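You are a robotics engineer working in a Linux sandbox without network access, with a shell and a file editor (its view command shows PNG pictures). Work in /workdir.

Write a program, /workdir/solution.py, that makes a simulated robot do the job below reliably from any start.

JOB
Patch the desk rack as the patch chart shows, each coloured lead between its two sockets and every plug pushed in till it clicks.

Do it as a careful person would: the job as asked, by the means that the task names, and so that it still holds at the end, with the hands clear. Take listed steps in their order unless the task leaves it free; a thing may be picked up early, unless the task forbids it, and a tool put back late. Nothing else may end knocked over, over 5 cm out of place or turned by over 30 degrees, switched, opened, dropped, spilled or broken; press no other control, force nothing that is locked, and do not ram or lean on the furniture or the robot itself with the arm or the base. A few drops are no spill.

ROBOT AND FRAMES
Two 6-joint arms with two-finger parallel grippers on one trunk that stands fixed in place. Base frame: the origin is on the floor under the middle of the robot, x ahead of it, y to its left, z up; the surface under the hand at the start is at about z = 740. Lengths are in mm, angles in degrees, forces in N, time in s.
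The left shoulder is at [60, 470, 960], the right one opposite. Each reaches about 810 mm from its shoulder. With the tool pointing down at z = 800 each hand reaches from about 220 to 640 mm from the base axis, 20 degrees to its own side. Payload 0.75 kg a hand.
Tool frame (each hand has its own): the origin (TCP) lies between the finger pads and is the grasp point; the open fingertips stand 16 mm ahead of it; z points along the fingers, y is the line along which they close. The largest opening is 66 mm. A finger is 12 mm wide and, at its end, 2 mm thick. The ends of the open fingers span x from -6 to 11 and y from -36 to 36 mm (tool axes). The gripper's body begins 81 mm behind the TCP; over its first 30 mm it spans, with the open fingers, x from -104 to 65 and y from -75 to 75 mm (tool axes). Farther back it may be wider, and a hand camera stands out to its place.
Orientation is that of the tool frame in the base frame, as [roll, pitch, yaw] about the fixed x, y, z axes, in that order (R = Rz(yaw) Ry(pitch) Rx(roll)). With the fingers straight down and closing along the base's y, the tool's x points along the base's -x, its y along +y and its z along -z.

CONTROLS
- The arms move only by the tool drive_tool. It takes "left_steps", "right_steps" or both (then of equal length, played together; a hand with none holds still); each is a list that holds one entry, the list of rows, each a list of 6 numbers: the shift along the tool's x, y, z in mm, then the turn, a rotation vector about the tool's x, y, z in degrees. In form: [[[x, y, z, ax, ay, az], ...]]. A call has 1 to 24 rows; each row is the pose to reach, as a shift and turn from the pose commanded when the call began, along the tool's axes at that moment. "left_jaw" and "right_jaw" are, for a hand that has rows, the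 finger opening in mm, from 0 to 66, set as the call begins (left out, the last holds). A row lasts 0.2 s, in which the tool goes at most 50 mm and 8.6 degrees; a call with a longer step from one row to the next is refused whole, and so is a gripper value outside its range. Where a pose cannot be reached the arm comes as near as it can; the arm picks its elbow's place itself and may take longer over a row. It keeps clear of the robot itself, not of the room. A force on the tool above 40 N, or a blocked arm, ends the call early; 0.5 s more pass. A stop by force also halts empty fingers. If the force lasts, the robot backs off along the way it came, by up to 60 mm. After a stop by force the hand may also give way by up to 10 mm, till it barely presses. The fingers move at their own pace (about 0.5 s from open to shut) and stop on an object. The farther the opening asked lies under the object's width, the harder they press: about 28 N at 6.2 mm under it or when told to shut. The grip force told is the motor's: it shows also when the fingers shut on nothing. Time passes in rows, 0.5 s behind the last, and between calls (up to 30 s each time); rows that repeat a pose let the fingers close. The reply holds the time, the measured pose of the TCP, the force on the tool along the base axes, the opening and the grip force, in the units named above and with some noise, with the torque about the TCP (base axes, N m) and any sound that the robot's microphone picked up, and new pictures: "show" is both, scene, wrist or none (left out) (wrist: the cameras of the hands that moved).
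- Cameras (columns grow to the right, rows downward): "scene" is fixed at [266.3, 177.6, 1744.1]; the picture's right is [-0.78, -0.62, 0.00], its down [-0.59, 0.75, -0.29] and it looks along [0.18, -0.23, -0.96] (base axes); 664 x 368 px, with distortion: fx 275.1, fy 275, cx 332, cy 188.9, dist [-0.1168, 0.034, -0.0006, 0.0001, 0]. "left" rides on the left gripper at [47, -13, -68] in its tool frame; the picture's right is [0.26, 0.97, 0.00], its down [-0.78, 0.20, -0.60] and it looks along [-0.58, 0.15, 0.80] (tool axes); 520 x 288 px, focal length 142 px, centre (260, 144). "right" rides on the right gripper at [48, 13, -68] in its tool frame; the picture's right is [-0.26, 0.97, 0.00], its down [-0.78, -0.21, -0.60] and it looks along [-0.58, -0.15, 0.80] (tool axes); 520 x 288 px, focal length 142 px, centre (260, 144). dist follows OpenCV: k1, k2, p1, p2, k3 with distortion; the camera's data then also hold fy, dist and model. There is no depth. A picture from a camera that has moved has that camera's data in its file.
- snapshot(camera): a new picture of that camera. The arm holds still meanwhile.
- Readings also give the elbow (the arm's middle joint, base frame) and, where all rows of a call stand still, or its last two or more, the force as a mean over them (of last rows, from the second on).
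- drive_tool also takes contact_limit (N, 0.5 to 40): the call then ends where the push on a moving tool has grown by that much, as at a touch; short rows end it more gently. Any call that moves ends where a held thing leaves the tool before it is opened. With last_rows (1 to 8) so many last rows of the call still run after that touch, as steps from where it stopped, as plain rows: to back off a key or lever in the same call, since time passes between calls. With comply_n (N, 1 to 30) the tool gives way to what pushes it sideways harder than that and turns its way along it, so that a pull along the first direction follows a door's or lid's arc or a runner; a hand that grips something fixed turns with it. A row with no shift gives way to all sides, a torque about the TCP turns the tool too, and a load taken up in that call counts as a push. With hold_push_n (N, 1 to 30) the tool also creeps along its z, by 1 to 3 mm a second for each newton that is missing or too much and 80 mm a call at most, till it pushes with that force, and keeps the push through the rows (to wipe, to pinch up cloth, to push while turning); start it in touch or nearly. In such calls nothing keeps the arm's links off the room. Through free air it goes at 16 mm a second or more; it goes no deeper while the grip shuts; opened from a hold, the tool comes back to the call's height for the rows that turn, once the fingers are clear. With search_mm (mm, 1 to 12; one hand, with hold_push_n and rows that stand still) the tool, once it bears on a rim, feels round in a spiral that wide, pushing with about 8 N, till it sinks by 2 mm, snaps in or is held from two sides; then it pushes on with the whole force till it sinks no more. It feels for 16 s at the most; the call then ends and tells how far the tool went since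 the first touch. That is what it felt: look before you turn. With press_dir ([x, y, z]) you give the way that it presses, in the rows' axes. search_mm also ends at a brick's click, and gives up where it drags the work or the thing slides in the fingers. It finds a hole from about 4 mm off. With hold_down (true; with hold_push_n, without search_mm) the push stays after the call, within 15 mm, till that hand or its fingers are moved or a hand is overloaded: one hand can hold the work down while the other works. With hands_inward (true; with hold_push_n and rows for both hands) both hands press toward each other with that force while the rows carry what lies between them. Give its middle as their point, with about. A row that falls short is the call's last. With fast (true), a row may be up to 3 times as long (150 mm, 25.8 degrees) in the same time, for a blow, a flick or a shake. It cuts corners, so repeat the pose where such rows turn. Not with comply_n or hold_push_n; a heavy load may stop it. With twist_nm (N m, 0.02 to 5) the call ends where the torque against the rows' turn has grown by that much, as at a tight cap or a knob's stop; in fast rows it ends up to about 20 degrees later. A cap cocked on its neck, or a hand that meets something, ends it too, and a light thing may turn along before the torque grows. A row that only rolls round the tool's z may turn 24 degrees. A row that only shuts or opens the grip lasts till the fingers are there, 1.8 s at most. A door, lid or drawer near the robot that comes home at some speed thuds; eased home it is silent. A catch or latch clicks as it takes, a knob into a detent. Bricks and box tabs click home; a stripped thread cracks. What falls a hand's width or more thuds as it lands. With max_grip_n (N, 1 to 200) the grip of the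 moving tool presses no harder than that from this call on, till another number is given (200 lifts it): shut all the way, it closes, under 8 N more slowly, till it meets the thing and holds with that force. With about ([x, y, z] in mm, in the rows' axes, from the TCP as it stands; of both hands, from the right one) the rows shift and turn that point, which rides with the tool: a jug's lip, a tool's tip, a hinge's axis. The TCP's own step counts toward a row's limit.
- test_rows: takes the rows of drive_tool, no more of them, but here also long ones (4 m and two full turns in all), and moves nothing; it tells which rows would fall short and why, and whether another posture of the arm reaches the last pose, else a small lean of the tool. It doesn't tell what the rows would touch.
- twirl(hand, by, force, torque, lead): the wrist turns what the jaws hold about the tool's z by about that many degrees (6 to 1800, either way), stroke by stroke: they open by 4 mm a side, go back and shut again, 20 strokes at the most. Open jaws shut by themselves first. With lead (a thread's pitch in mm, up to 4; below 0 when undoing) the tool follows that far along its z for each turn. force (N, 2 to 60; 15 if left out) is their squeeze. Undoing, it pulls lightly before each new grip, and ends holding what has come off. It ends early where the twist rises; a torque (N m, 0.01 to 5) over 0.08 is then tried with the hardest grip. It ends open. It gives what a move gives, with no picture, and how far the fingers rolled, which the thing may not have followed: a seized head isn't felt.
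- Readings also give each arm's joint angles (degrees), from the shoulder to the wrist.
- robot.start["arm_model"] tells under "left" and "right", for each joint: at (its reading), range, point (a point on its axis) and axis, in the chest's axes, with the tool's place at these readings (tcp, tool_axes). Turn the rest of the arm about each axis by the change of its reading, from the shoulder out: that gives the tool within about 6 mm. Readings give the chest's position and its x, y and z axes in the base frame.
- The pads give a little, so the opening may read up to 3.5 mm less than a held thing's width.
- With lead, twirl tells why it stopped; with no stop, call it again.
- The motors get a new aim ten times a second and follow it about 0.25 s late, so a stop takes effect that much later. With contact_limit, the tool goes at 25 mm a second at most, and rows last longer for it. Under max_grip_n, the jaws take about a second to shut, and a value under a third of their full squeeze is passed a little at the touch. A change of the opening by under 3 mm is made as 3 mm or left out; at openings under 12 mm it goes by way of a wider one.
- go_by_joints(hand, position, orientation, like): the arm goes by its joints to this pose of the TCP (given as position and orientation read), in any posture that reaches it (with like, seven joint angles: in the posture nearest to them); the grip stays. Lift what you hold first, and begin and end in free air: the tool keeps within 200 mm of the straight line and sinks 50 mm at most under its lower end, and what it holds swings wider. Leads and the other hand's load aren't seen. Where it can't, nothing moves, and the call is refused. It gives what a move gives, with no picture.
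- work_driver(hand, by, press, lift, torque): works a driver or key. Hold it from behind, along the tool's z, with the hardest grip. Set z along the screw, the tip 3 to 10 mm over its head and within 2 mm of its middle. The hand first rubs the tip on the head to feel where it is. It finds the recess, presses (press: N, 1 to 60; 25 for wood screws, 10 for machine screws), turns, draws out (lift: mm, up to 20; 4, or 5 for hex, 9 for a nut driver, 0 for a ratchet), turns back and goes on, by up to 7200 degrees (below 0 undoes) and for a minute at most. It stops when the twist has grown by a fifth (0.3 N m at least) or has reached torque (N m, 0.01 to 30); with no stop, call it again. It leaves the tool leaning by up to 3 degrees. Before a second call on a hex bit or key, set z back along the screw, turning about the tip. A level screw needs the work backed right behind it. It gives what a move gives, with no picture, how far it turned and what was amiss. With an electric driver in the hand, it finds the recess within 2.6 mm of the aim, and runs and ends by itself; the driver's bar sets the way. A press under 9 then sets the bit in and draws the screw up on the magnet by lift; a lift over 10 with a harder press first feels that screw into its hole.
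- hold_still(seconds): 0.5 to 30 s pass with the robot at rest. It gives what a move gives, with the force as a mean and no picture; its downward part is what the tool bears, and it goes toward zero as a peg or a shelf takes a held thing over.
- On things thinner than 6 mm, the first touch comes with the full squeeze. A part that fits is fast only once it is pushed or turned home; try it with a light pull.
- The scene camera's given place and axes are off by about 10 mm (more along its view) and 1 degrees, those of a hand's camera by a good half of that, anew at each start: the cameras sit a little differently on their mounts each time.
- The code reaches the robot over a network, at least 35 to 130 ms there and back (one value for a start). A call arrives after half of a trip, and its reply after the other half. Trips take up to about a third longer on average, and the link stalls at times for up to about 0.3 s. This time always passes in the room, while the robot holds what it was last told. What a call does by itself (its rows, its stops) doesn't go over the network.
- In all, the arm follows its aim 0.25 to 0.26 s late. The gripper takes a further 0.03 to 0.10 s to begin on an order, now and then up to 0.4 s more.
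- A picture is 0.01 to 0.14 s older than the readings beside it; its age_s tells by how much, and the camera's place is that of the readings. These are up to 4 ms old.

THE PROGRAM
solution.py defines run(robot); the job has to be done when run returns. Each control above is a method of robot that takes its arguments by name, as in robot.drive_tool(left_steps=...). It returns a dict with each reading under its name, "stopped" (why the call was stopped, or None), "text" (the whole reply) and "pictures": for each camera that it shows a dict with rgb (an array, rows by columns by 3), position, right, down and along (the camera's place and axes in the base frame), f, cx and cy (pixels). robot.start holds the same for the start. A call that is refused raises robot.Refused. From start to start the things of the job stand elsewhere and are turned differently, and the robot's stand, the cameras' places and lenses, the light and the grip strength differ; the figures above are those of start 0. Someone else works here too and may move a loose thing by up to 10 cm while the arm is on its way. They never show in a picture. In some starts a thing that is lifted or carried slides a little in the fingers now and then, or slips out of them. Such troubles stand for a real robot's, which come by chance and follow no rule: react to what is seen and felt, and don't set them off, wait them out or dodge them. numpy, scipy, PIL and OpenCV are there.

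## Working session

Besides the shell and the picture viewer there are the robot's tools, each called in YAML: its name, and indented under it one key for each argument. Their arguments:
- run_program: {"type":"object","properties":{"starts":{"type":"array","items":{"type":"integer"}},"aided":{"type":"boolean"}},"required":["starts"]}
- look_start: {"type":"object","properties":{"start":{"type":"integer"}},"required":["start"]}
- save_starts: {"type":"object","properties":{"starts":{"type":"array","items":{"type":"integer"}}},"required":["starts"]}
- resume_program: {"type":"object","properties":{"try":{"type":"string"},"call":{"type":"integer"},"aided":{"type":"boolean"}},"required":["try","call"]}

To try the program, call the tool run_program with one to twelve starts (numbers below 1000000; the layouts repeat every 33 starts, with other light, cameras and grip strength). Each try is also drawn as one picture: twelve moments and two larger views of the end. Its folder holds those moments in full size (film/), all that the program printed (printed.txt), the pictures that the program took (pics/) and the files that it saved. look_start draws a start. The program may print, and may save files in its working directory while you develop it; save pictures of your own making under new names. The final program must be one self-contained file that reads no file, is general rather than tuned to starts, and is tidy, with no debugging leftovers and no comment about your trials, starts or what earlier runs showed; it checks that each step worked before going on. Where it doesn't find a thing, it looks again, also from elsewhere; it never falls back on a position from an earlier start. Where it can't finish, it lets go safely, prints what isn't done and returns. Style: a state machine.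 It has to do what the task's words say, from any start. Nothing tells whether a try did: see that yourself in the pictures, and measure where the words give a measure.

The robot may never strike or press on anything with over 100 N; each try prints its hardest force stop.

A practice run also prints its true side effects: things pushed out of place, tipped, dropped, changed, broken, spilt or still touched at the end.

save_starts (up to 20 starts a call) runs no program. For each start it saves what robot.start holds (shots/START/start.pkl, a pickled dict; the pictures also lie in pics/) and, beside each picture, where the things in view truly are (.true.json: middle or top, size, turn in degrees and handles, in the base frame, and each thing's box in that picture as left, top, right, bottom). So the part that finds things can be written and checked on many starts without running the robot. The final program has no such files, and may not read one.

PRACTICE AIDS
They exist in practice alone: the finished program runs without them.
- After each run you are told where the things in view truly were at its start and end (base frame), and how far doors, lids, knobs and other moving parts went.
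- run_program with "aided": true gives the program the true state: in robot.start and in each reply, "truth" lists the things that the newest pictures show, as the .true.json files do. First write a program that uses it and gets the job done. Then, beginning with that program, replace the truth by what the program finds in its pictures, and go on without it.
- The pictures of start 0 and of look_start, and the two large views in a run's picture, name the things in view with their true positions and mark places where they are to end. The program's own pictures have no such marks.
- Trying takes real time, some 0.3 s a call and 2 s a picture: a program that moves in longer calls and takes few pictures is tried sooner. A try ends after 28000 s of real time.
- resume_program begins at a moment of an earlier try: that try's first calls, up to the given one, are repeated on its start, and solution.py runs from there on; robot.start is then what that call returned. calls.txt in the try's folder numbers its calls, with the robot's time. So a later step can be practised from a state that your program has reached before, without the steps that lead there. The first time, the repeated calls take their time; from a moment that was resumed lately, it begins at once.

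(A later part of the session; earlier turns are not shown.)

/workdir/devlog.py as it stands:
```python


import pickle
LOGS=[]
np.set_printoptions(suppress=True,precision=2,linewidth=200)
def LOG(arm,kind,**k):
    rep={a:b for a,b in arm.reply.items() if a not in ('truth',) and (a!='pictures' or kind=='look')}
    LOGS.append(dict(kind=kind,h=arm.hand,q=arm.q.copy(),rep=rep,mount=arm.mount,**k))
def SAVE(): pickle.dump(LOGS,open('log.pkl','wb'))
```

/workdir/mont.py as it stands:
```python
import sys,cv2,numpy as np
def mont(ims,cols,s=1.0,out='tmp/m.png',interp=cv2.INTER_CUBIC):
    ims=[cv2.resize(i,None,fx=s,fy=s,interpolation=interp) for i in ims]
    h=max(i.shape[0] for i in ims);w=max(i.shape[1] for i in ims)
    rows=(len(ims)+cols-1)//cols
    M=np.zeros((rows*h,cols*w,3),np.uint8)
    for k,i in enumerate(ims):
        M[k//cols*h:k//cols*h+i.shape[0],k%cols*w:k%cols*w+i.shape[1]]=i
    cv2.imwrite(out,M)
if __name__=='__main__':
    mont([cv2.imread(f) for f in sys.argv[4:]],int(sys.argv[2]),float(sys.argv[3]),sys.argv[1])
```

```bash
cd /workdir; ls; wc -l src/*.py devlog.py exp4.py dev.py; cat runs/008_start10/printed.txt | cut -c1-260 | head -150
```

```text
ba0.py
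ba1.py
ba2.py
cam0.py
col0.py
dev.py
devlog.py
exp1.py
exp2.py
exp3.py
exp4.py
f0.py
f1.py
f2.py
f3.py
k1.py
k2.py
k3.py
k4.py
k5.py
k6.py
k7.py
k8.py
lib0.py
mont.py
p1.py
p2.py
p3.py
p4.py
pics
runs
shots
solution.py
src
start0
t1.py
t2.py
t3.py
tmp
v1.py
v2.py
v3.py
v4.py
v5.py
v6.py
v7.py
v8.py
v9.py
xarm.py
   93 src/a_geometry.py
  141 src/b_picture.py
  183 src/c_rack.py
   47 src/d_fingers.py
  176 src/e_plug.py
   91 src/g_kinematics.py
   54 src/h_errors.py
  135 src/i_arm.py
    9 devlog.py
   59 exp4.py
   25 dev.py
 1013 total
[561.66   5.64 738.  ] 238.59364973048582
cal 294
cal 274
cal 232
yellow [(0.95, array([-106.87,  300.47,    6.95])), (0.66, array([-117.99,  247.46,    6.81])), (0.48, array([-247.39,  325.72,    7.09])), (0.38, array([-207.3 ,  249.25,    7.03]))]
q [ 41.01  18.73 130.21 -76.09  14.03 -79.34]
hover rack 0 like 0.97 76 tip [-116.81  245.5     9.9 ] ax [-11.57   2.19] inhand [17.53 -0.59 67.51] [-0.99 27.89] w 30.0 F [-0.6 -0.4  0.3] 31.8
low rack 0 like 0.97 75 tip [-116.49  244.76   10.69] ax [-11.88   2.18] inhand [28.44 -1.59 42.89] [ 0.22 27.93] w 30.0 F [ 2.6 -0.4 -1.5] 33.8
off [-0.81  1.58  1.05  0.22 -0.12  0.21]
down rack 0 like 0.98 75 tip [-116.28  244.61   11.08] ax [-11.85   1.89] inhand [38.07  1.66 31.92] [ 0.17 28.17] w 30.0 F [-2.5 -0.2  1.9] 35.9
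shut rack 0 like 0.75 45 tip [-115.56  245.38   11.67] ax [-10.93   3.38] inhand [37.8  -0.18 31.76] [-0.74 26.89] w 12.6 F [-0.3  0.1  0.3] 37.9
lifted rack 0 like 0.75 57 tip [-117.08  247.57   52.57] ax [-9.98  3.4 ] inhand [37.88 -0.57 31.29] [-1.19 26.96] w 12.6 F [-0.2  0.2 -0.8] 40.4
q [  42.02   36.21   98.14  -36.49   27.69 -108.45]
before rack 72 like 0.75 55 tip [-26.16 176.99  35.29] ax [0.01 0.55] inhand [38.04 -0.6  31.13] [-1.16 26.5 ] w 12.6 F [-1.4  1.4 -0.4] 42.9
err [-1.02 -0.89 -0.6 ] 0.6203834074319651
gap10 rack 81 like 0.75 50 tip [-12.9  175.75  35.45] ax [0.09 0.32] inhand [38.02 -0.38 31.65] [-1.06 26.15] w 12.6 F [ 0.1 -1.4 -2.3] 51.6
err [ 0.08 -0.96  2.57] 0.7036795839409938
gap3 rack 86 like 0.75 58 tip [ -6.19 175.59  36.31] ax [-0.34 -0.08] inhand [38.08 -0.4  31.06] [-0.94 26.23] w 12.6 F [ 2.8 -4.1 -0.3] 59.9
0.159793716288734 [[-0.25 -1.59 -0.21 -0.93 -0.19 -0.21]
 [ 0.06  0.52  0.36  0.17  0.05  0.46]]
[]
gap-3 rack 91 like 0.75 55 tip [ -1.32 175.99  33.37] ax [ 0.16 -0.53] inhand [37.91 -0.26 31.94] [-0.97 26.28] w 12.6 F [-1.8  1.  -3.4] 63.7
[]
gap-9 rack 94 like 0.97 74 tip [  0.8  175.46  31.48] ax [-0.73 -2.22] inhand [37.71 -0.15 31.69] [-0.49 27.93] w 12.6 F [-9.   2.7 -0.7] 65.9
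[]
gap-15 rack 79 like 0.97 76 tip [  0.76 174.1   28.66] ax [-0.03 -2.85] inhand [37.86 -0.33 31.33] [-0.7  27.47] w 12.6 F [-13.7   4.3   0.1] 68.4
open rack 87 like 0.5 17 tip [ -1.02 178.66  29.17] ax [ 2.79 -2.4 ] inhand [32.74 -4.65 30.19] [-3.61 27.34] w 30.3 F [ 4.2 -2.1 -1. ] 70.0
away rack 162 like 0.52 31 tip [ -4.13 185.82  29.97] ax [ 5.72 -1.58] inhand [34.32 -9.39 68.21] [-6.4  25.92] w 30.3 F [ 1.4 -2.7 -2.3] 72.5
red [(0.92, array([-62.77, 116.48,   6.39])), (0.89, array([-76.04,  48.7 ,   6.51])), (0.47, array([-216.14,   80.59,    7.03])), (0.4, array([-107.85,   84.38,    6.86]))]
q [  49.77   35.1    97.55  -41.58   28.62 -107.25]
hover rack 46 like 0.96 77 tip [-60.5  115.36  13.3 ] ax [-9.8   1.75] inhand [15.28  1.05 66.46] [-1.68 28.56] w 30.3 F [-1.5  1.1 -0.2] 79.1
low rack 0 like 0.96 77 tip [-60.72 115.24  13.33] ax [-10.01   1.44] inhand [31.14 -0.22 42.26] [-0.33 28.54] w 30.3 F [ 0.4 -1.1 -0.3] 81.0
off [-0.19 -1.55  1.05 -0.01 -0.09 -0.36]
down rack 0 like 0.97 77 tip [-60.93 115.28  13.16] ax [-10.03   1.23] inhand [36.52 -1.77 31.49] [-0.32 28.83] w 30.3 F [ 0.1 -1.7 -0.3] 83.2
shut rack 0 like 0.75 47 tip [-61.04 113.62  14.09] ax [-10.47   2.19] inhand [36.66  0.31 30.77] [ 0.24 28.06] w 12.6 F [ 1.8 -3.3 -1. ] 85.1
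lifted rack 47 like 0.75 51 tip [-59.26 114.99  50.34] ax [-9.97  2.6 ] inhand [36.69  0.03 30.81] [-0.25 27.68] w 12.6 F [ 1.2 -2.6 -2.1] 87.7
q [  36.28   31.43  108.04  -43.66   22.84 -106.  ]
before rack 60 like 0.97 74 tip [-29.2  239.49  36.31] ax [-0.51 -0.74] inhand [36.58  0.02 30.97] [-0.11 28.45] w 12.6 F [ 2.6 -3.7 -1.9] 89.8
err [-1.29  0.74 -0.8 ] 2.3140437078873948
gap10 rack 82 like 0.75 57 tip [-11.03 245.2   36.73] ax [0.44 0.84] inhand [36.63 -0.18 31.03] [-0.47 27.89] w 12.6 F [ 2.1 -1.6 -1.5] 98.7
err [-1.35  0.44 -0.17] 0.9779364690288704
gap3 rack 84 like 0.75 56 tip [ -6.   245.69  36.23] ax [0.28 0.39] inhand [36.66 -0.14 31.11] [-0.53 27.47] w 12.6 F [-0.4 -0.2 -1.6] 107.2
0.7562632384795203 [[-0.2  -1.52 -0.24 -1.8  -0.45  0.02]
 [ 0.11  0.49  0.65 -0.41  0.37  1.17]]
[]
gap-3 rack 77 like 0.75 54 tip [ -1.91 245.91  33.92] ax [-0.17 -0.05] inhand [36.69 -0.12 31.21] [-0.58 27.22] w 12.6 F [-1.6 -0.1 -3.2] 115.0
[]
gap-9 rack 81 like 0.97 76 tip [  0.55 244.52  32.61] ax [ 0.3 -0.9] inhand [36.82 -0.19 30.38] [-0.51 27.48] w 12.6 F [-8.  -0.6  2. ] 117.4
[]
gap-15 rack 74 like 0.75 53 tip [  0.52 241.74  30.35] ax [-0.24  4.45] inhand [38.03 -0.15 26.02] [-0.4  21.44] w 12.2 F [-11.2   0.6  -2.1] 120.0
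[]
gap-21 rack 67 like 0.73 44 tip [  0.61 241.2   29.72] ax [-0.89  6.98] inhand [37.97 -0.11 22.64] [ 0.04 18.29] w 12.2 F [-16.3  -0.8   0.3] 123.4
open rack 60 like 0.86 71 tip [ -0.5  239.66  18.68] ax [0.56 4.91] inhand [29.36  1.87 32.61] [-1.32 20.73] w 30.0 F [ 4.3 -1.9 -2.1] 125.0
away rack 91 like 0.96 79 tip [ -0.66 238.97  17.07] ax [0.51 4.96] inhand [29.93  4.42 78.26] [-1.36 20.22] w 30.0 F [ 0.9 -2.  -0.3] 127.4
cal 294
cal 274
cal 238
green [(0.94, array([ -79.55, -287.7 ,    6.94])), (0.94, array([ -55.98, -240.53,    6.82]))]
q [ 40.77  25.68 115.88 -50.59  36.84 -66.54]
hover rack 75 like 0.94 78 tip [ -79.2  -286.26    8.02] ax [-26.22   1.  ] inhand [12.93 -0.93 69.14] [-0.22 29.14] w 30.0 F [-2.2 -2.5  0.4] 146.0
low rack 52 like 0.94 80 tip [ -79.78 -286.02    7.12] ax [-26.29   0.83] inhand [31.15  0.8  42.79] [ 0.03 29.06] w 30.0 F [-1.3 -1.2 -1. ] 148.2
off [ 1.31  1.1   0.98  0.07 -0.31  0.14]
down rack 40 like 0.75 54 tip [ -79.74 -285.78    7.62] ax [-26.26   0.61] inhand [36.25  1.62 30.85] [ 0.13 29.63] w 30.3 F [-3.3 -1.4  5.2] 150.4
shut rack 35 like 0.75 31 tip [ -79.24 -285.06    7.95] ax [-25.8    0.64] inhand [36.31 -0.37 30.16] [-0.3  29.38] w 12.6 F [-0.8  0.2  3.2] 152.3
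lifted rack 77 like 0.75 42 tip [ -81.22 -286.53   45.02] ax [-26.22   0.08] inhand [36.3  -0.24 30.08] [-0.15 29.51] w 12.6 F [-0.4  1.3 -0.9] 154.7
q [ 25.4   25.63 120.55 -63.05  12.86 -90.76]
before rack 58 like 0.75 28 tip [ -28.66 -307.87   32.41] ax [-0.28  1.27] inhand [36.5  -0.47 30.36] [ 0.07 27.76] w 12.6 F [ 0.9  0.4 -2. ] 156.9
err [-2.   -0.81 -3.65] 2.439501328785373
gap10 rack 80 like 0.75 31 tip [ -15.45 -312.11   36.5 ] ax [-0.22 -0.01] inhand [36.51 -0.51 30.72] [ 0.16 27.23] w 12.6 F [-1.1 -1.1 -0.8] 165.8
err [-1.34  0.3  -1.24] 1.0381639064951615
gap3 rack 100 like 0.75 29 tip [  -6.19 -312.6    34.97] ax [-0.16  0.32] inhand [36.54 -0.37 30.85] [ 0.34 26.72] w 12.6 F [ 1.7  0.5 -1.1] 174.3
0.3629937417462669 [[-0.19 -1.44 -0.4  -2.27  0.1   0.78]
 [-0.02  0.62  0.35 -1.17  0.34  1.75]]
[]
gap-3 rack 92 like 0.75 28 tip [  -3.45 -310.19   31.3 ] ax [-0.43 -0.39] inhand [36.52 -0.33 31.11] [ 0.44 26.57] w 12.6 F [-6.2  0.1 -0.6] 181.0
[]
gap-9 rack 81 like 0.75 30 tip [  -3.53 -309.93   29.07] ax [-0.16  2.6 ] inhand [37.65 -0.46 27.54] [ 0.31 22.46] w 12.6 F [-10.8   0.7   0.9] 183.6
[]
gap-15 rack 86 like 0.75 30 tip [  -3.58 -309.59   29.06] ax [-0.36  2.17] inhand [36.51 -0.49 27.15] [ 0.33 22.31] w 12.2 F [-25.1  -4.    3. ] 186.8
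open rack 85 like 0.77 29 tip [  -4.76 -308.12   32.53] ax [ 2.03 12.39] inhand [32.45 -1.77 24.17] [-2.01 12.57] w 30.3 F [ 2.4 -0.3 -0.5] 188.3
away rack 121 like 0.88 47 tip [  -7.2  -309.63   31.85] ax [ 0.54 14.3 ] inhand [29.06 -0.87 66.87] [-0.67 10.5 ] w 30.3 F [ 1.5 -1.1 -0.9] 190.9
blue [(0.95, array([-108.67, -112.12,    6.92])), (0.94, array([-109.67, -165.03,    6.85])), (0.43, array([-362.53, -110.53,    6.79])), (0.37, array([-313.77,  -63.73,    6.84]))]
q [ 52.31  27.52 112.87 -52.33  30.96 -77.6 ]
hover rack 28 like 0.96 74 tip [-109.4  -163.5     8.24] ax [-1.95  1.22] inhand [11.76 -0.36 67.46] [-0.33 29.39] w 30.0 F [ 0.9  1.6 -1.9] 197.5
low rack 0 like 0.96 77 tip [-109.11 -163.45    8.19] ax [-1.87  0.89] inhand [32.36 -0.55 42.9 ] [ 0.41 28.99] w 30.0 F [-2.6 -3.  -0.7] 199.7
off [ 2.59  1.41  1.6   0.3  -0.61 -0.03]
down rack 0 like 0.96 78 tip [-109.17 -163.58    8.09] ax [-1.72  0.88] inhand [33.89  1.64 31.05] [-0.18 29.72] w 30.0 F [ 0.7  0.8 -0.5] 201.9
shut rack 0 like 0.75 29 tip [-109.79 -161.78    8.41] ax [-1.77  1.13] inhand [34.77 -0.44 30.34] [ 0.02 29.12] w 12.6 F [ 0.1 -1.1  0.5] 203.8
lifted rack 30 like 0.75 32 tip [-106.84 -159.99   50.37] ax [-2.38  2.19] inhand [34.84 -0.26 30.27] [ 0.57 28.65] w 12.6 F [ 1.2  2.1 -0.8] 206.2
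q [ 40.3   33.88 103.05 -42.99  22.7  -98.16]
before rack 82 like 0.75 31 tip [ -27.22 -173.49   32.67] ax [-0.4   0.18] inhand [34.88 -0.18 30.12] [ 0.77 28.33] w 12.6 F [ 3.2  3.  -0.7] 208.4
err [-0.92 -1.09 -0.77] 1.0405165487364596
gap10 rack 89 like 0.75 36 tip [ -13.46 -176.93   35.51] ax [ 0.03 -0.1 ] inhand [34.84 -0.   30.28] [ 0.93 28.37] w 12.6 F [ 0.6  0.2 -1.5] 217.7
err [ 0.7  -0.6   0.71] 1.0747796136395933
gap3 rack 115 like 0.75 30 tip [  -5.04 -177.76   36.95] ax [-0.19  0.06] inhand [34.8  -0.03 30.42] [ 0.97 28.33] w 12.6 F [ 2.2  1.  -1.9] 226.1
1.5373801580486883 [[-0.12 -1.71 -0.45 -1.35 -0.21  0.65]
 [ 0.11  0.47  0.48 -1.11  0.11  1.34]]
[]
gap-3 rack 129 like 0.75 42 tip [  -0.83 -175.39   35.33] ax [-0.02 -0.38] inhand [34.74  0.04 30.58] [ 1.02 28.46] w 12.6 F [ 0.8  2.3 -2.3] 234.0
[]
gap-9 rack 132 like 0.75 33 tip [   4.72 -175.39   35.61] ax [-0.03  0.42] inhand [35.01  0.25 29.9 ] [ 1.25 27.89] w 12.6 F [-2.5 -1.8 -2.1] 236.2
[]
gap-15 rack 139 like 0.75 26 tip [  10.24 -174.8    34.96] ax [-0.17  0.4 ] inhand [35.09  0.19 29.87] [ 1.23 27.7 ] w 12.6 F [-1.5  0.  -3.2] 238.5
[]
gap-21 rack 132 like 0.75 28 tip [  12.84 -174.27   33.11] ax [-0.31  1.84] inhand [35.42  0.02 28.79] [ 0.99 25.7 ] w 12.2 F [-4.8 -1.6 -0.1] 240.9
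[]
gap-25 rack 118 like 0.75 23 tip [  13.53 -173.34   30.44] ax [-0.05 -0.79] inhand [33.77 -0.73 30.84] [ 0.35 28.3 ] w 12.2 F [-9.3 -1.  -1.6] 243.3
[]
gap-28 rack 118 like 0.75 25 tip [  13.98 -173.78   31.67] ax [-0.71  0.87] inhand [34.57 -0.16 29.13] [ 0.91 26.23] w 12.2 F [-16.8  -4.3   4.3] 245.9
[]
gap-31 rack 118 like 0.75 28 tip [  14.42 -174.49   34.76] ax [-1.75  4.5 ] inhand [35.44  0.61 24.92] [ 1.81 22.26] w 12.2 F [-23.2  -7.6   6. ] 248.9
open rack 119 like 0.96 64 tip [  13.8  -174.47   33.68] ax [-0.04  1.2 ] inhand [31.97  2.61 26.56] [ 0.19 26.03] w 30.3 F [ 1.7  2.  -0.2] 250.5
away rack 174 like 0.95 72 tip [  14.03 -175.45   31.96] ax [0.17 0.2 ] inhand [30.23  2.2  73.62] [-0.25 27.28] w 30.3 F [ 2.2  0.5 -0.4] 252.8
Traceback (most recent call last):
  File "solution.py", line 988, in run
    finally: SAVE()
             ~~~~^^
  File "solution.py", line 929, in SAVE
    def SAVE(): pickle.dump(LOGS,open('log.pkl','wb'))
                ~~~~~~~~~~~^^^^^^^^^^^^^^^^^^^^^^^^^^^
_pickle.PicklingError: Can't pickle <class '<run_path>.Pose'>: import of module '<run_path>' failed
```

```bash
cd /workdir; cat src/a_geometry.py src/b_picture.py src/c_rack.py
```

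```text
import cv2
import numpy as np
from scipy.optimize import least_squares
from scipy.spatial.transform import Rotation

X, Y, Z = np.eye(3)
HANDS = ("left", "right")


# ---------------------------------------------------------------- geometry

def rot(vector):
    """Matrix of a rotation vector in degrees."""
    return cv2.Rodrigues(np.radians(np.asarray(vector, float)))[0]


def unrot(matrix):
    """Rotation vector in degrees of a matrix."""
    return np.degrees(Rotation.from_matrix(matrix).as_rotvec())


def unit(v):
    return v / (np.linalg.norm(v, axis=-1, keepdims=True) + 1e-12)


def wrap(angle):
    return (angle + 180.0) % 360.0 - 180.0


def heading(yaw):
    return np.array([np.cos(np.radians(yaw)), np.sin(np.radians(yaw)), 0.0])


class Pose:
    """A rigid frame: its origin p and its axes, the columns of R."""

    def __init__(self, p, R=np.eye(3)):
        self.p = np.array(p, float)
        self.R = np.array(R, float)

    def __matmul__(self, other):
        return Pose(self.p + self.R @ other.p, self.R @ other.R)

    def __call__(self, points):
        return np.asarray(points, float) @ self.R.T + self.p

    def inv(self):
        return Pose(-self.R.T @ self.p, self.R.T)

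    def moved(self, step):
        """Shifted by step[:3] and turned about its origin by step[3:]."""
        return Pose(self.p + step[:3], rot(step[3:]) @ self.R)

    def shifted(self, shift):
        return Pose(self.p + shift, self.R)

    def minus(self, other):
        """The step that moves the other pose onto this one."""
        return np.r_[self.p - other.p, unrot(self.R @ other.R.T)]


def robust_fit(residual, start, scale, prior, rounds=6):
    """Gauss-Newton with Cauchy weights and a Gaussian prior round zero (spreads or a covariance).

    Returns the parameters, their covariance and the residuals."""
    x = np.array(start, float)
    pull = np.linalg.inv(prior if np.ndim(prior) == 2 else np.diag(np.square(prior)))
    r = residual(x)
    jacobian = np.stack([(residual(x + 0.01 * e) - r) / 0.01 for e in np.eye(len(x))], 1)
    for k in range(rounds):
        weight = 1.0 / (1.0 + (r / (scale * max(1.0, 4.0 - k))) ** 2)
        normal = jacobian.T @ (jacobian * weight[:, None]) + pull
        x -= np.linalg.solve(normal, jacobian.T @ (weight * r) + pull @ x)
        r = residual(x)
    return x, np.linalg.inv(normal), r


def best_of_swarm(score, spread, rounds=9, size=400):
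    """Cross-entropy search round zero; score takes a batch of parameter rows."""
    rng = np.random.default_rng(0)
    spread = np.asarray(spread, float)
    mean, root = np.zeros(len(spread)), np.diag(spread)
    for k in range(rounds):
        swarm = mean + rng.normal(size=(size * (4 if k == 0 else 1), len(spread))) @ root.T
        swarm[0] = mean
        values = score(swarm)
        elite = swarm[np.argsort(-values)[:size // 10]]
        offsets = elite - mean
        mean = elite.mean(0)
        root = np.linalg.cholesky(0.5 * offsets.T @ offsets / len(elite)
                                  + 0.7 * np.cov(elite.T) + np.diag(0.004 * spread) ** 2)
    return mean, float(score(mean[None])[0])


# ---------------------------------------------------------------- pictures

WOOD = np.array([180.0, 148.0, 115.0])
PAINTS = {
    "wood": [(180, 148, 115), (115, 90, 66), (75, 52, 34)],
    "dark": [(28, 27, 27), (62, 62, 64)],
    "white": [(235, 235, 235), (150, 147, 142)],
    "cream": [(228, 216, 172), (150, 135, 100)],
    "red": [(205, 55, 48), (110, 26, 22)],
    "yellow": [(240, 205, 45), (170, 135, 20)],
    "blue": [(50, 90, 210), (68, 90, 138), (36, 46, 76)],
    "green": [(50, 150, 60), (78, 148, 98), (42, 80, 48)],
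}
PAINT = {name: k for k, name in enumerate(PAINTS)}


def colour_features(rgb):
    rgb = np.asarray(rgb, np.float32)
    total = rgb.sum(-1) + 45.0
    r, g, b = (rgb[..., k] for k in range(3))
    return np.stack([(r - g) / total * 38.0, (b - g) / total * 30.0, np.log(total) * 3.0], -1)


class Picture:
    """A camera picture; pose is the camera's frame (right, down, along) as the robot gives it."""

    def __init__(self, data):
        self.rgb = np.asarray(data["rgb"], np.float32)
        axes = np.stack([data["right"], data["down"], data["along"]], 1)
        self.pose = Pose(data["position"], Rotation.from_matrix(axes).as_matrix())
        self.focal = np.array([data["f"], data.get("fy", data["f"])])
        self.centre = np.array([data["cx"], data["cy"]]) - 0.5
        self.dist = data.get("dist")
        self.size = np.array(self.rgb.shape[1::-1])
        self.blocked = np.zeros(self.rgb.shape[:2], np.uint8)
        self.rgb = self._balanced()
        self._paints = None

    def _balanced(self):
        """The picture with the desk's wood brought to its standard colour."""
        pixels = self.rgb[::3, ::3].reshape(-1, 3) + 1.0
        ratio = np.log(pixels[:, ::2] / pixels[:, 1:2])
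        lit = pixels[:, 1] > 70
        middle = np.log(WOOD[::2] / WOOD[1])
        for reach in (0.13, 0.08, 0.06):
            wood = lit & (np.abs(ratio - middle).max(1) < reach)
            if wood.mean() < 0.02:
                return self.rgb
            middle = np.median(ratio[wood], 0)
        green = np.percentile(pixels[wood, 1], 60)
        return self.rgb * (WOOD / (green * np.exp([middle[0], 0.0, middle[1]]))).astype(np.float32)

    @property
    def paints(self):
        """For each paint, a map of how surely a pixel has it."""
        if self._paints is None:
            features = colour_features(cv2.GaussianBlur(self.rgb, (0, 0), 0.6))
            cost = np.stack([np.min([((features - colour_features(c)) ** 2).sum(-1) for c in shades], 0)
                             for shades in PAINTS.values()])
            odds = np.exp(cost.min(0) - cost)
            self._paints = (odds / odds.sum(0)).astype(np.float32)
        return self._paints

    def pixel(self, local):
        """Pixels of points given in the camera's frame."""
        depth = local[..., 2:]
        xy = local[..., :2] / np.maximum(depth, 1.0)
        if self.dist is not None:
            k1, k2, p1, p2, k3 = self.dist
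            x, y = np.clip(xy[..., 0], -3, 3), np.clip(xy[..., 1], -3, 3)
            r = x * x + y * y
            grow = 1 + r * (k1 + r * (k2 + r * k3))
            xy = np.stack([x * grow + 2 * p1 * x * y + p2 * (r + 2 * x * x),
                           y * grow + p1 * (r + 2 * y * y) + 2 * p2 * x * y], -1)
        return np.where(depth > 1.0, xy * self.focal + self.centre, -1e4)

    def project(self, camera, points):
        return self.pixel((points - camera.p) @ camera.R)

    def free(self, uv, margin=2.0):
        """Whether pixels lie in the picture and aren't hidden by the hand."""
        inside = ((uv >= margin) & (uv <= self.size - 1 - margin)).all(-1)
        col, row = np.moveaxis(np.clip(np.rint(uv), 0, self.size - 1).astype(int), -1, 0)
        return inside & (self.blocked[row, col] == 0)

    def block_fingers(self, mount):
        """Mark what the fingers hide: what is dark grey below the line through their tips."""
        a, b = self.project(mount, np.array([[10.0, -30, 17], [10, 30, 17]]))
        rows, cols = np.indices(self.blocked.shape)
        smooth = cv2.blur(self.rgb, (3, 3))
        grey = (smooth.max(-1) < 125) & (np.ptp(smooth, axis=-1) < 22)
        grey &= rows - a[1] > (cols - a[0]) * (b[1] - a[1]) / (b[0] - a[0])
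        _, parts = cv2.connectedComponents(cv2.morphologyEx(grey.astype(np.uint8), cv2.MORPH_OPEN, np.ones((5, 5))))
        fingers = np.isin(parts, parts[-40:]) & (parts > 0)
        self.blocked = cv2.dilate(fingers.astype(np.uint8), np.ones((5, 5)))

    def paint_at(self, paint, uv):
        col, row = np.moveaxis(np.clip(np.rint(uv), 0, self.size - 1).astype(int), -1, 0)
        return self.paints[paint, row, col]


def sample(image, uv):
    """Bilinear samples of an image at an array of pixels."""
    flat = np.asarray(uv, np.float32).reshape(-1, 2)
    count = len(flat)
    flat = np.concatenate([flat, np.zeros((-count % 1024, 2), np.float32)]).reshape(-1, 1024, 2)
    values = cv2.remap(image, flat, None, cv2.INTER_LINEAR, borderMode=cv2.BORDER_REPLICATE)
    return values.reshape(-1, *image.shape[2:])[:count].reshape(*uv.shape[:-1], *image.shape[2:])


def find_edges(picture, uv, normal, reach, ridge, group, breadth=1.0, known=None):
    """Search along each normal for a step in colour or, where ridge is set, a dark line.

    Steps of one group share their change of colour, unless it is known. Returns the offsets in pixels and their strengths."""
    pace = 0.5
    offsets = np.arange(-reach - 2.0, reach + 2.01, pace)
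    along = normal[:, ::-1] * [1, -1]
    grid = uv[:, None] + offsets[:, None] * normal[:, None]
    breadth = np.broadcast_to(breadth, len(uv))[:, None, None]
    profile = sum(sample(picture.rgb, grid + k * breadth * along[:, None]) for k in (-1, 0, 1)) / 3
    slope = 0.5 * (profile[:, 5:-3] - profile[:, 3:-5] + profile[:, 6:-2] - profile[:, 2:-6])
    change = profile[:, -4:].mean(1) - profile[:, :4].mean(1)
    for g in np.unique(group):
        change[group == g] = np.median(change[group == g], 0)
    if known is not None:
        change = np.where(known.any(1, keepdims=True), known, change)
    grey = profile.mean(-1)
    hollow = 0.5 * (grey[:, 1:-7] + grey[:, 7:-1]) - 0.25 * (grey[:, 3:-5] + 2 * grey[:, 4:-4] + grey[:, 5:-3])
    response = np.where(ridge[:, None], 1.5 * hollow, np.einsum("nkc,nc->nk", slope, unit(change)))
    peak = np.clip(response.argmax(1), 1, response.shape[1] - 2)
    before, best, after = (response[np.arange(len(uv)), peak + k] for k in (-1, 0, 1))
    is_peak = (best >= before) & (best >= after) & (best > 0)
    fraction = np.clip(0.5 * (after - before) / np.maximum(2 * best - before - after, 1e-6), -0.5, 0.5)
    return offsets[peak + 4] + fraction * pace, np.where(is_peak, best, 0.0)


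def edge_spread(strength):
    """Standard error in pixels of an edge of this strength."""
    return np.hypot(0.25, 4.0 / np.maximum(strength, 1.0))


# ---------------------------------------------------------------- the rack
# Desk frame: origin on the desk under the middle of the rack's face, x into the rack, y to the left.

RACK = dict(top=70.6, foot=6.0, depth=60.7, b1=141.9, b2=279.3, b3=392.4, pitch=8.01, v0=12.5, v1=49.1,
            inset=6.85, c1=210.5, c2=336.0, s0=11.9, s1=65.8, sx=-0.4, sz=35.7, nut=2.85, hole=3.3, p0=50.15, p1=34.1, p2=25.2, fx=0.0)
MODULE_PAINTS = ("red", "white", "blue", "green", "cream")
VENT_COUNTS = (10, 13, 31, 13, 10)
STEP, VENT, VENT_END, SCREW, SEAM, RIM = range(6)
SOCKET_Y = np.array([361.2, 310.8, 244.6, 176.4, 100.3, 50.15, 0, -50.15, -100.3, -176.4, -244.6, -310.8, -361.2])


def rack_edges(m=RACK):
    """Points on the rack's edges: place, direction along and across the edge, kind and group."""
    seams = np.array([m["b3"], m["b2"], m["b1"], -m["b1"], -m["b2"], -m["b3"]])
    centres = (m["c2"], m["c1"], 0, -m["c1"], -m["c2"])
    rows = []

    def add(points, along, across, kind):
        group = rows[-1][-1] + 1 if rows else 0
        rows.extend([*point, *a, *b, kind, group] for point, a, b in zip(*np.broadcast_arrays(points, along, across)))

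    for k, count in enumerate(VENT_COUNTS):
        ys = np.linspace(seams[k] - 10, seams[k + 1] + 10, count * 3 // 2)
        add([(m["fx"], y, m["top"]) for y in ys], Y, X, STEP)
        add([(m["depth"], y, m["top"]) for y in ys], Y, X, STEP)
        add([(0, y, m["foot"]) for y in ys], Y, Z, STEP)
        vents = centres[k] + (np.arange(count) - (count - 1) / 2) * m["pitch"]
        add([(x, y, m["top"]) for y in vents for x in (18, 30, 42)], X, Y, VENT)
        add([(m["v0"], y, m["top"]) for y in vents], Y, X, VENT_END)
        add([(m["v1"], y, m["top"]) for y in vents], Y, X, VENT_END)
        screws = [(m["sx"], y, z) for y in (seams[k] - m["inset"], seams[k + 1] + m["inset"]) for z in (m["s0"], m["s1"])]
        add(screws, Y, Z, SCREW)
        add(screws, Z, Y, SCREW)
        if k:
            add([(x, seams[k], m["top"]) for x in np.linspace(5, 55, 9)], X, Y, SEAM)
            add([(0, seams[k], z) for z in np.linspace(14, 62, 7)], Z, Y, SEAM)
    half = [m["c2"] + m["p2"], m["c2"] - m["p2"], m["c1"] + m["p1"], m["c1"] - m["p1"], 2 * m["p0"], m["p0"]]
    outward = np.array([rot(30 * k * X) @ Y for k in range(12)])
    for y in half + [0] + [-y for y in half[::-1]]:
        add([-m["nut"], y, m["sz"]] + m["hole"] * outward, np.cross(X, outward), outward, RIM)
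    rows = np.array(rows)
    return rows[:, :3], rows[:, 3:6], rows[:, 6:9], rows[:, 9].astype(int), rows[:, 10].astype(int)


def rack_patches():
    """Points on and round the rack, with the paint that each has."""
    m = RACK
    seams = np.array([m["b3"], m["b2"], m["b1"], -m["b1"], -m["b2"], -m["b3"]])
    rows = []
    for k, name in enumerate(MODULE_PAINTS):
        left, right, paint = seams[k], seams[k + 1], PAINT[name]
        for y in np.linspace(left - 6, right + 6, int((left - right) / 16)):
            rows += [(x, y, m["top"], paint) for x in (5, 55)]
            rows += [(0, y, z, paint) for z in (11, 24)]
            rows += [(x, y, 0, PAINT["wood"]) for x in (-8, -20)]
            rows += [(m["depth"] + x, y, m["top"], PAINT["wood"]) for x in (5, 12)]
        for y in (left - 4, left - 12, right + 4, right + 12):
            rows += [(x, y, m["top"], paint) for x in np.linspace(6, 54, 5)]
            rows += [(0, y, z, paint) for z in np.linspace(18, 56, 4)]
    for y in (m["b3"] + 6, -m["b3"] - 6):
        rows += [(x, y, m["top"] + 2, PAINT["wood"]) for x in np.linspace(0, 60, 10)]
    rows = np.array(rows)
    return rows[:, :3], rows[:, 3].astype(int)


RACK_EDGES = rack_edges()
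RACK_PATCHES = rack_patches()


def swarm_pixels(picture, camera, steps, points):
    """Pixels of the points for each of a batch of small moves of the camera."""
    turns = Rotation.from_rotvec(np.radians(steps[:, 3:])).as_matrix() @ camera.R
    return picture.pixel((points - (camera.p + steps[:, :3])[:, None]) @ turns)


def match_rack_colours(picture, camera, spread):
    """The camera pose near the given one from which the rack's colours agree best, and how well."""
    points, paints = RACK_PATCHES
    uv = picture.project(camera, points)
    near = (np.abs(uv - picture.centre) < picture.size / 2 + 40).all(1)
    points, paints = points[near], paints[near]
    if len(points) < 30:
        return camera, 0.0
    weight = np.minimum(np.linalg.norm(points - camera.p, axis=1), 400.0) ** -1
    weight /= weight.mean()

    def score(steps):
        uv = swarm_pixels(picture, camera, steps, points)
        seen = picture.free(uv, 0) * weight
        agree = (picture.paint_at(paints, uv) * seen).sum(1) / (seen.sum(1) + 20)
        return agree - 0.002 * ((steps / spread) ** 2).sum(1)

    step, value = best_of_swarm(score, spread)
    return camera.moved(step), value


def search_rack(picture, desk_z):
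    """Where in the base frame the rack's colours show best in a picture of the whole desk."""
    points, paints = RACK_PATCHES
    origins = np.array([(x, y, desk_z) for x in np.arange(380, 720, 8.0) for y in np.arange(-280, 280, 8.0)])
    uv = picture.project(picture.pose, origins[:, None] + points[::2])
    return origins[np.argmax((picture.paint_at(paints[::2], uv) * picture.free(uv, 0)).sum(1))]


def match_rack_outline(picture, camera, cover, reach=10):
    """The camera pose near the given one that puts the rack's outline on the picture's edges."""
    points, along, _, kind, _ = RACK_EDGES
    uv = picture.project(camera, points)
    use = np.isin(kind, (STEP, SEAM)) & picture.free(uv, 0)
    if use.sum() < 20:
        return camera
    points, uv, kind = points[use], uv[use], kind[use]
    tangent = unit(picture.project(camera, points + along[use]) - uv)
    normal = tangent[:, ::-1] * [1, -1]
    grid = uv[:, None] + np.arange(-reach - 1, reach + 2)[:, None] * normal[:, None]
    colour = sum(sample(picture.rgb, grid + k * tangent[:, None]) for k in (-4, -2, 0, 2, 4)) / 5
    colour = np.log(colour + 20.0)
    strength = np.tanh(np.linalg.norm(colour[:, 2:] - colour[:, :-2], axis=2) / 0.3) * picture.free(grid[:, 1:-1], 0)
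    strength = (strength - strength.mean(1, keepdims=True)) * np.where(kind == SEAM, 1.5, 1.0)[:, None]
    slope = np.stack([((picture.project(camera.moved(0.01 * e), points) - uv) * normal).sum(1) * 100
                      for e in np.eye(6)], 1)
    root = np.linalg.cholesky(np.linalg.inv(np.linalg.inv(cover) + slope.T @ slope / len(slope) / 12))
    table = np.pad(cv2.GaussianBlur(strength.astype(np.float32), (7, 1), 1.0), ((0, 0), (1, 1)))

    def score(rows):
        column = np.clip(np.rint(rows @ root.T @ slope.T) + reach + 1, 0, 2 * reach + 2).astype(int)
        return table[np.arange(len(table)), column].mean(1) - 0.001 * (rows ** 2).sum(1)

    return camera.moved(root @ best_of_swarm(score, np.ones(6), 10, 500)[0])


def measure_rack_edges(picture, camera, reach, kinds, edges=None):
    """Edge points of the rack found near where the camera pose expects them."""
    points, along, across, kind, group = edges or RACK_EDGES
    uv = picture.project(camera, points)
    tangent = picture.project(camera, points + along) - uv
    sideways = picture.project(camera, points + across) - uv
    normal = unit(tangent)[:, ::-1] * [1, -1]
    normal[kind == VENT_END] = unit(sideways)[kind == VENT_END]
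    scale = np.abs((normal * sideways).sum(1))
    least = np.array([0.1, 0.55, 0.5, 0.4, 0.2, 0.5])[kind]
    use = np.isin(kind, kinds) & picture.free(uv, reach + 2) & (scale > least)
    use &= (kind != VENT_END) | (np.linalg.norm(tangent, axis=1) > 0.8)
    use &= (points[:, 0] < 1) | (camera.p[2] > RACK["top"] + 10)
    index = np.flatnonzero(use)
    if len(index) < 10:
        return index[:0], uv[:0], normal[:0], scale[:0]
    uv, normal, kind = uv[index], normal[index], kind[index]
    offset, strength = find_edges(picture, uv, normal, reach, np.isin(kind, (VENT, SCREW)), group[index],
                                  np.where(np.isin(kind, (VENT_END, SCREW, RIM)), 0.3, 1.0))
    good = strength > 5
    spread = edge_spread(strength) * np.array([1.3, 1.0, 1.5, 0.8, 2.0, 1.2])[kind]
    return index[good], (uv + offset[:, None] * normal)[good], normal[good], spread[good]


def fit_rack_edges(picture, prior, cover, start, stages):
    """Refine a camera pose on the rack's edges. Returns its step from the prior, its covariance and a score."""
    step, after, score = start.minus(prior), cover, 0.0
    for reach, kinds in stages:
        index, found, normal, error = measure_rack_edges(picture, prior.moved(step), reach, kinds)
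        if len(index) < 15:
            return np.zeros(6), cover, 0.0
        points = RACK_EDGES[0][index]
        step, after, residual = robust_fit(
            lambda s: ((picture.project(prior.moved(s), points) - found) * normal).sum(1) / (2 * error),
            step, 0.75, cover)
        worth = np.array([1.0, 0.4, 1.0, 3.0, 1.5, 1.5])[RACK_EDGES[3][index]]
        score = worth @ np.exp(-(2 * residual * error / 0.6) ** 2)
    return step, after, score


def track_rack(picture, prior, cover):
    """The camera's pose that best fits both the rack and the prior, its covariance, and how much agrees."""
    coarse, fine = (STEP, SEAM, RIM), (STEP, SEAM, VENT, VENT_END, SCREW, RIM)
    stages = ((3, coarse), (2, coarse + (SCREW,)), (2, fine), (1.5, fine), (1.5, fine))
    spread = np.sqrt(np.diag(cover))
    start = match_rack_colours(picture, prior, spread)[0] if spread[:3].max() > 5 else prior
    fits = [fit_rack_edges(picture, prior, cover, start, stages[2:]),
            fit_rack_edges(picture, prior, cover, start, stages),
            fit_rack_edges(picture, prior, cover, match_rack_outline(picture, start, 4 * cover), stages)]
    step, after, score = max(fits, key=lambda fit: fit[2] - 0.3 * fit[0] @ np.linalg.solve(cover, fit[0]))
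    return prior.moved(step), after, score
```

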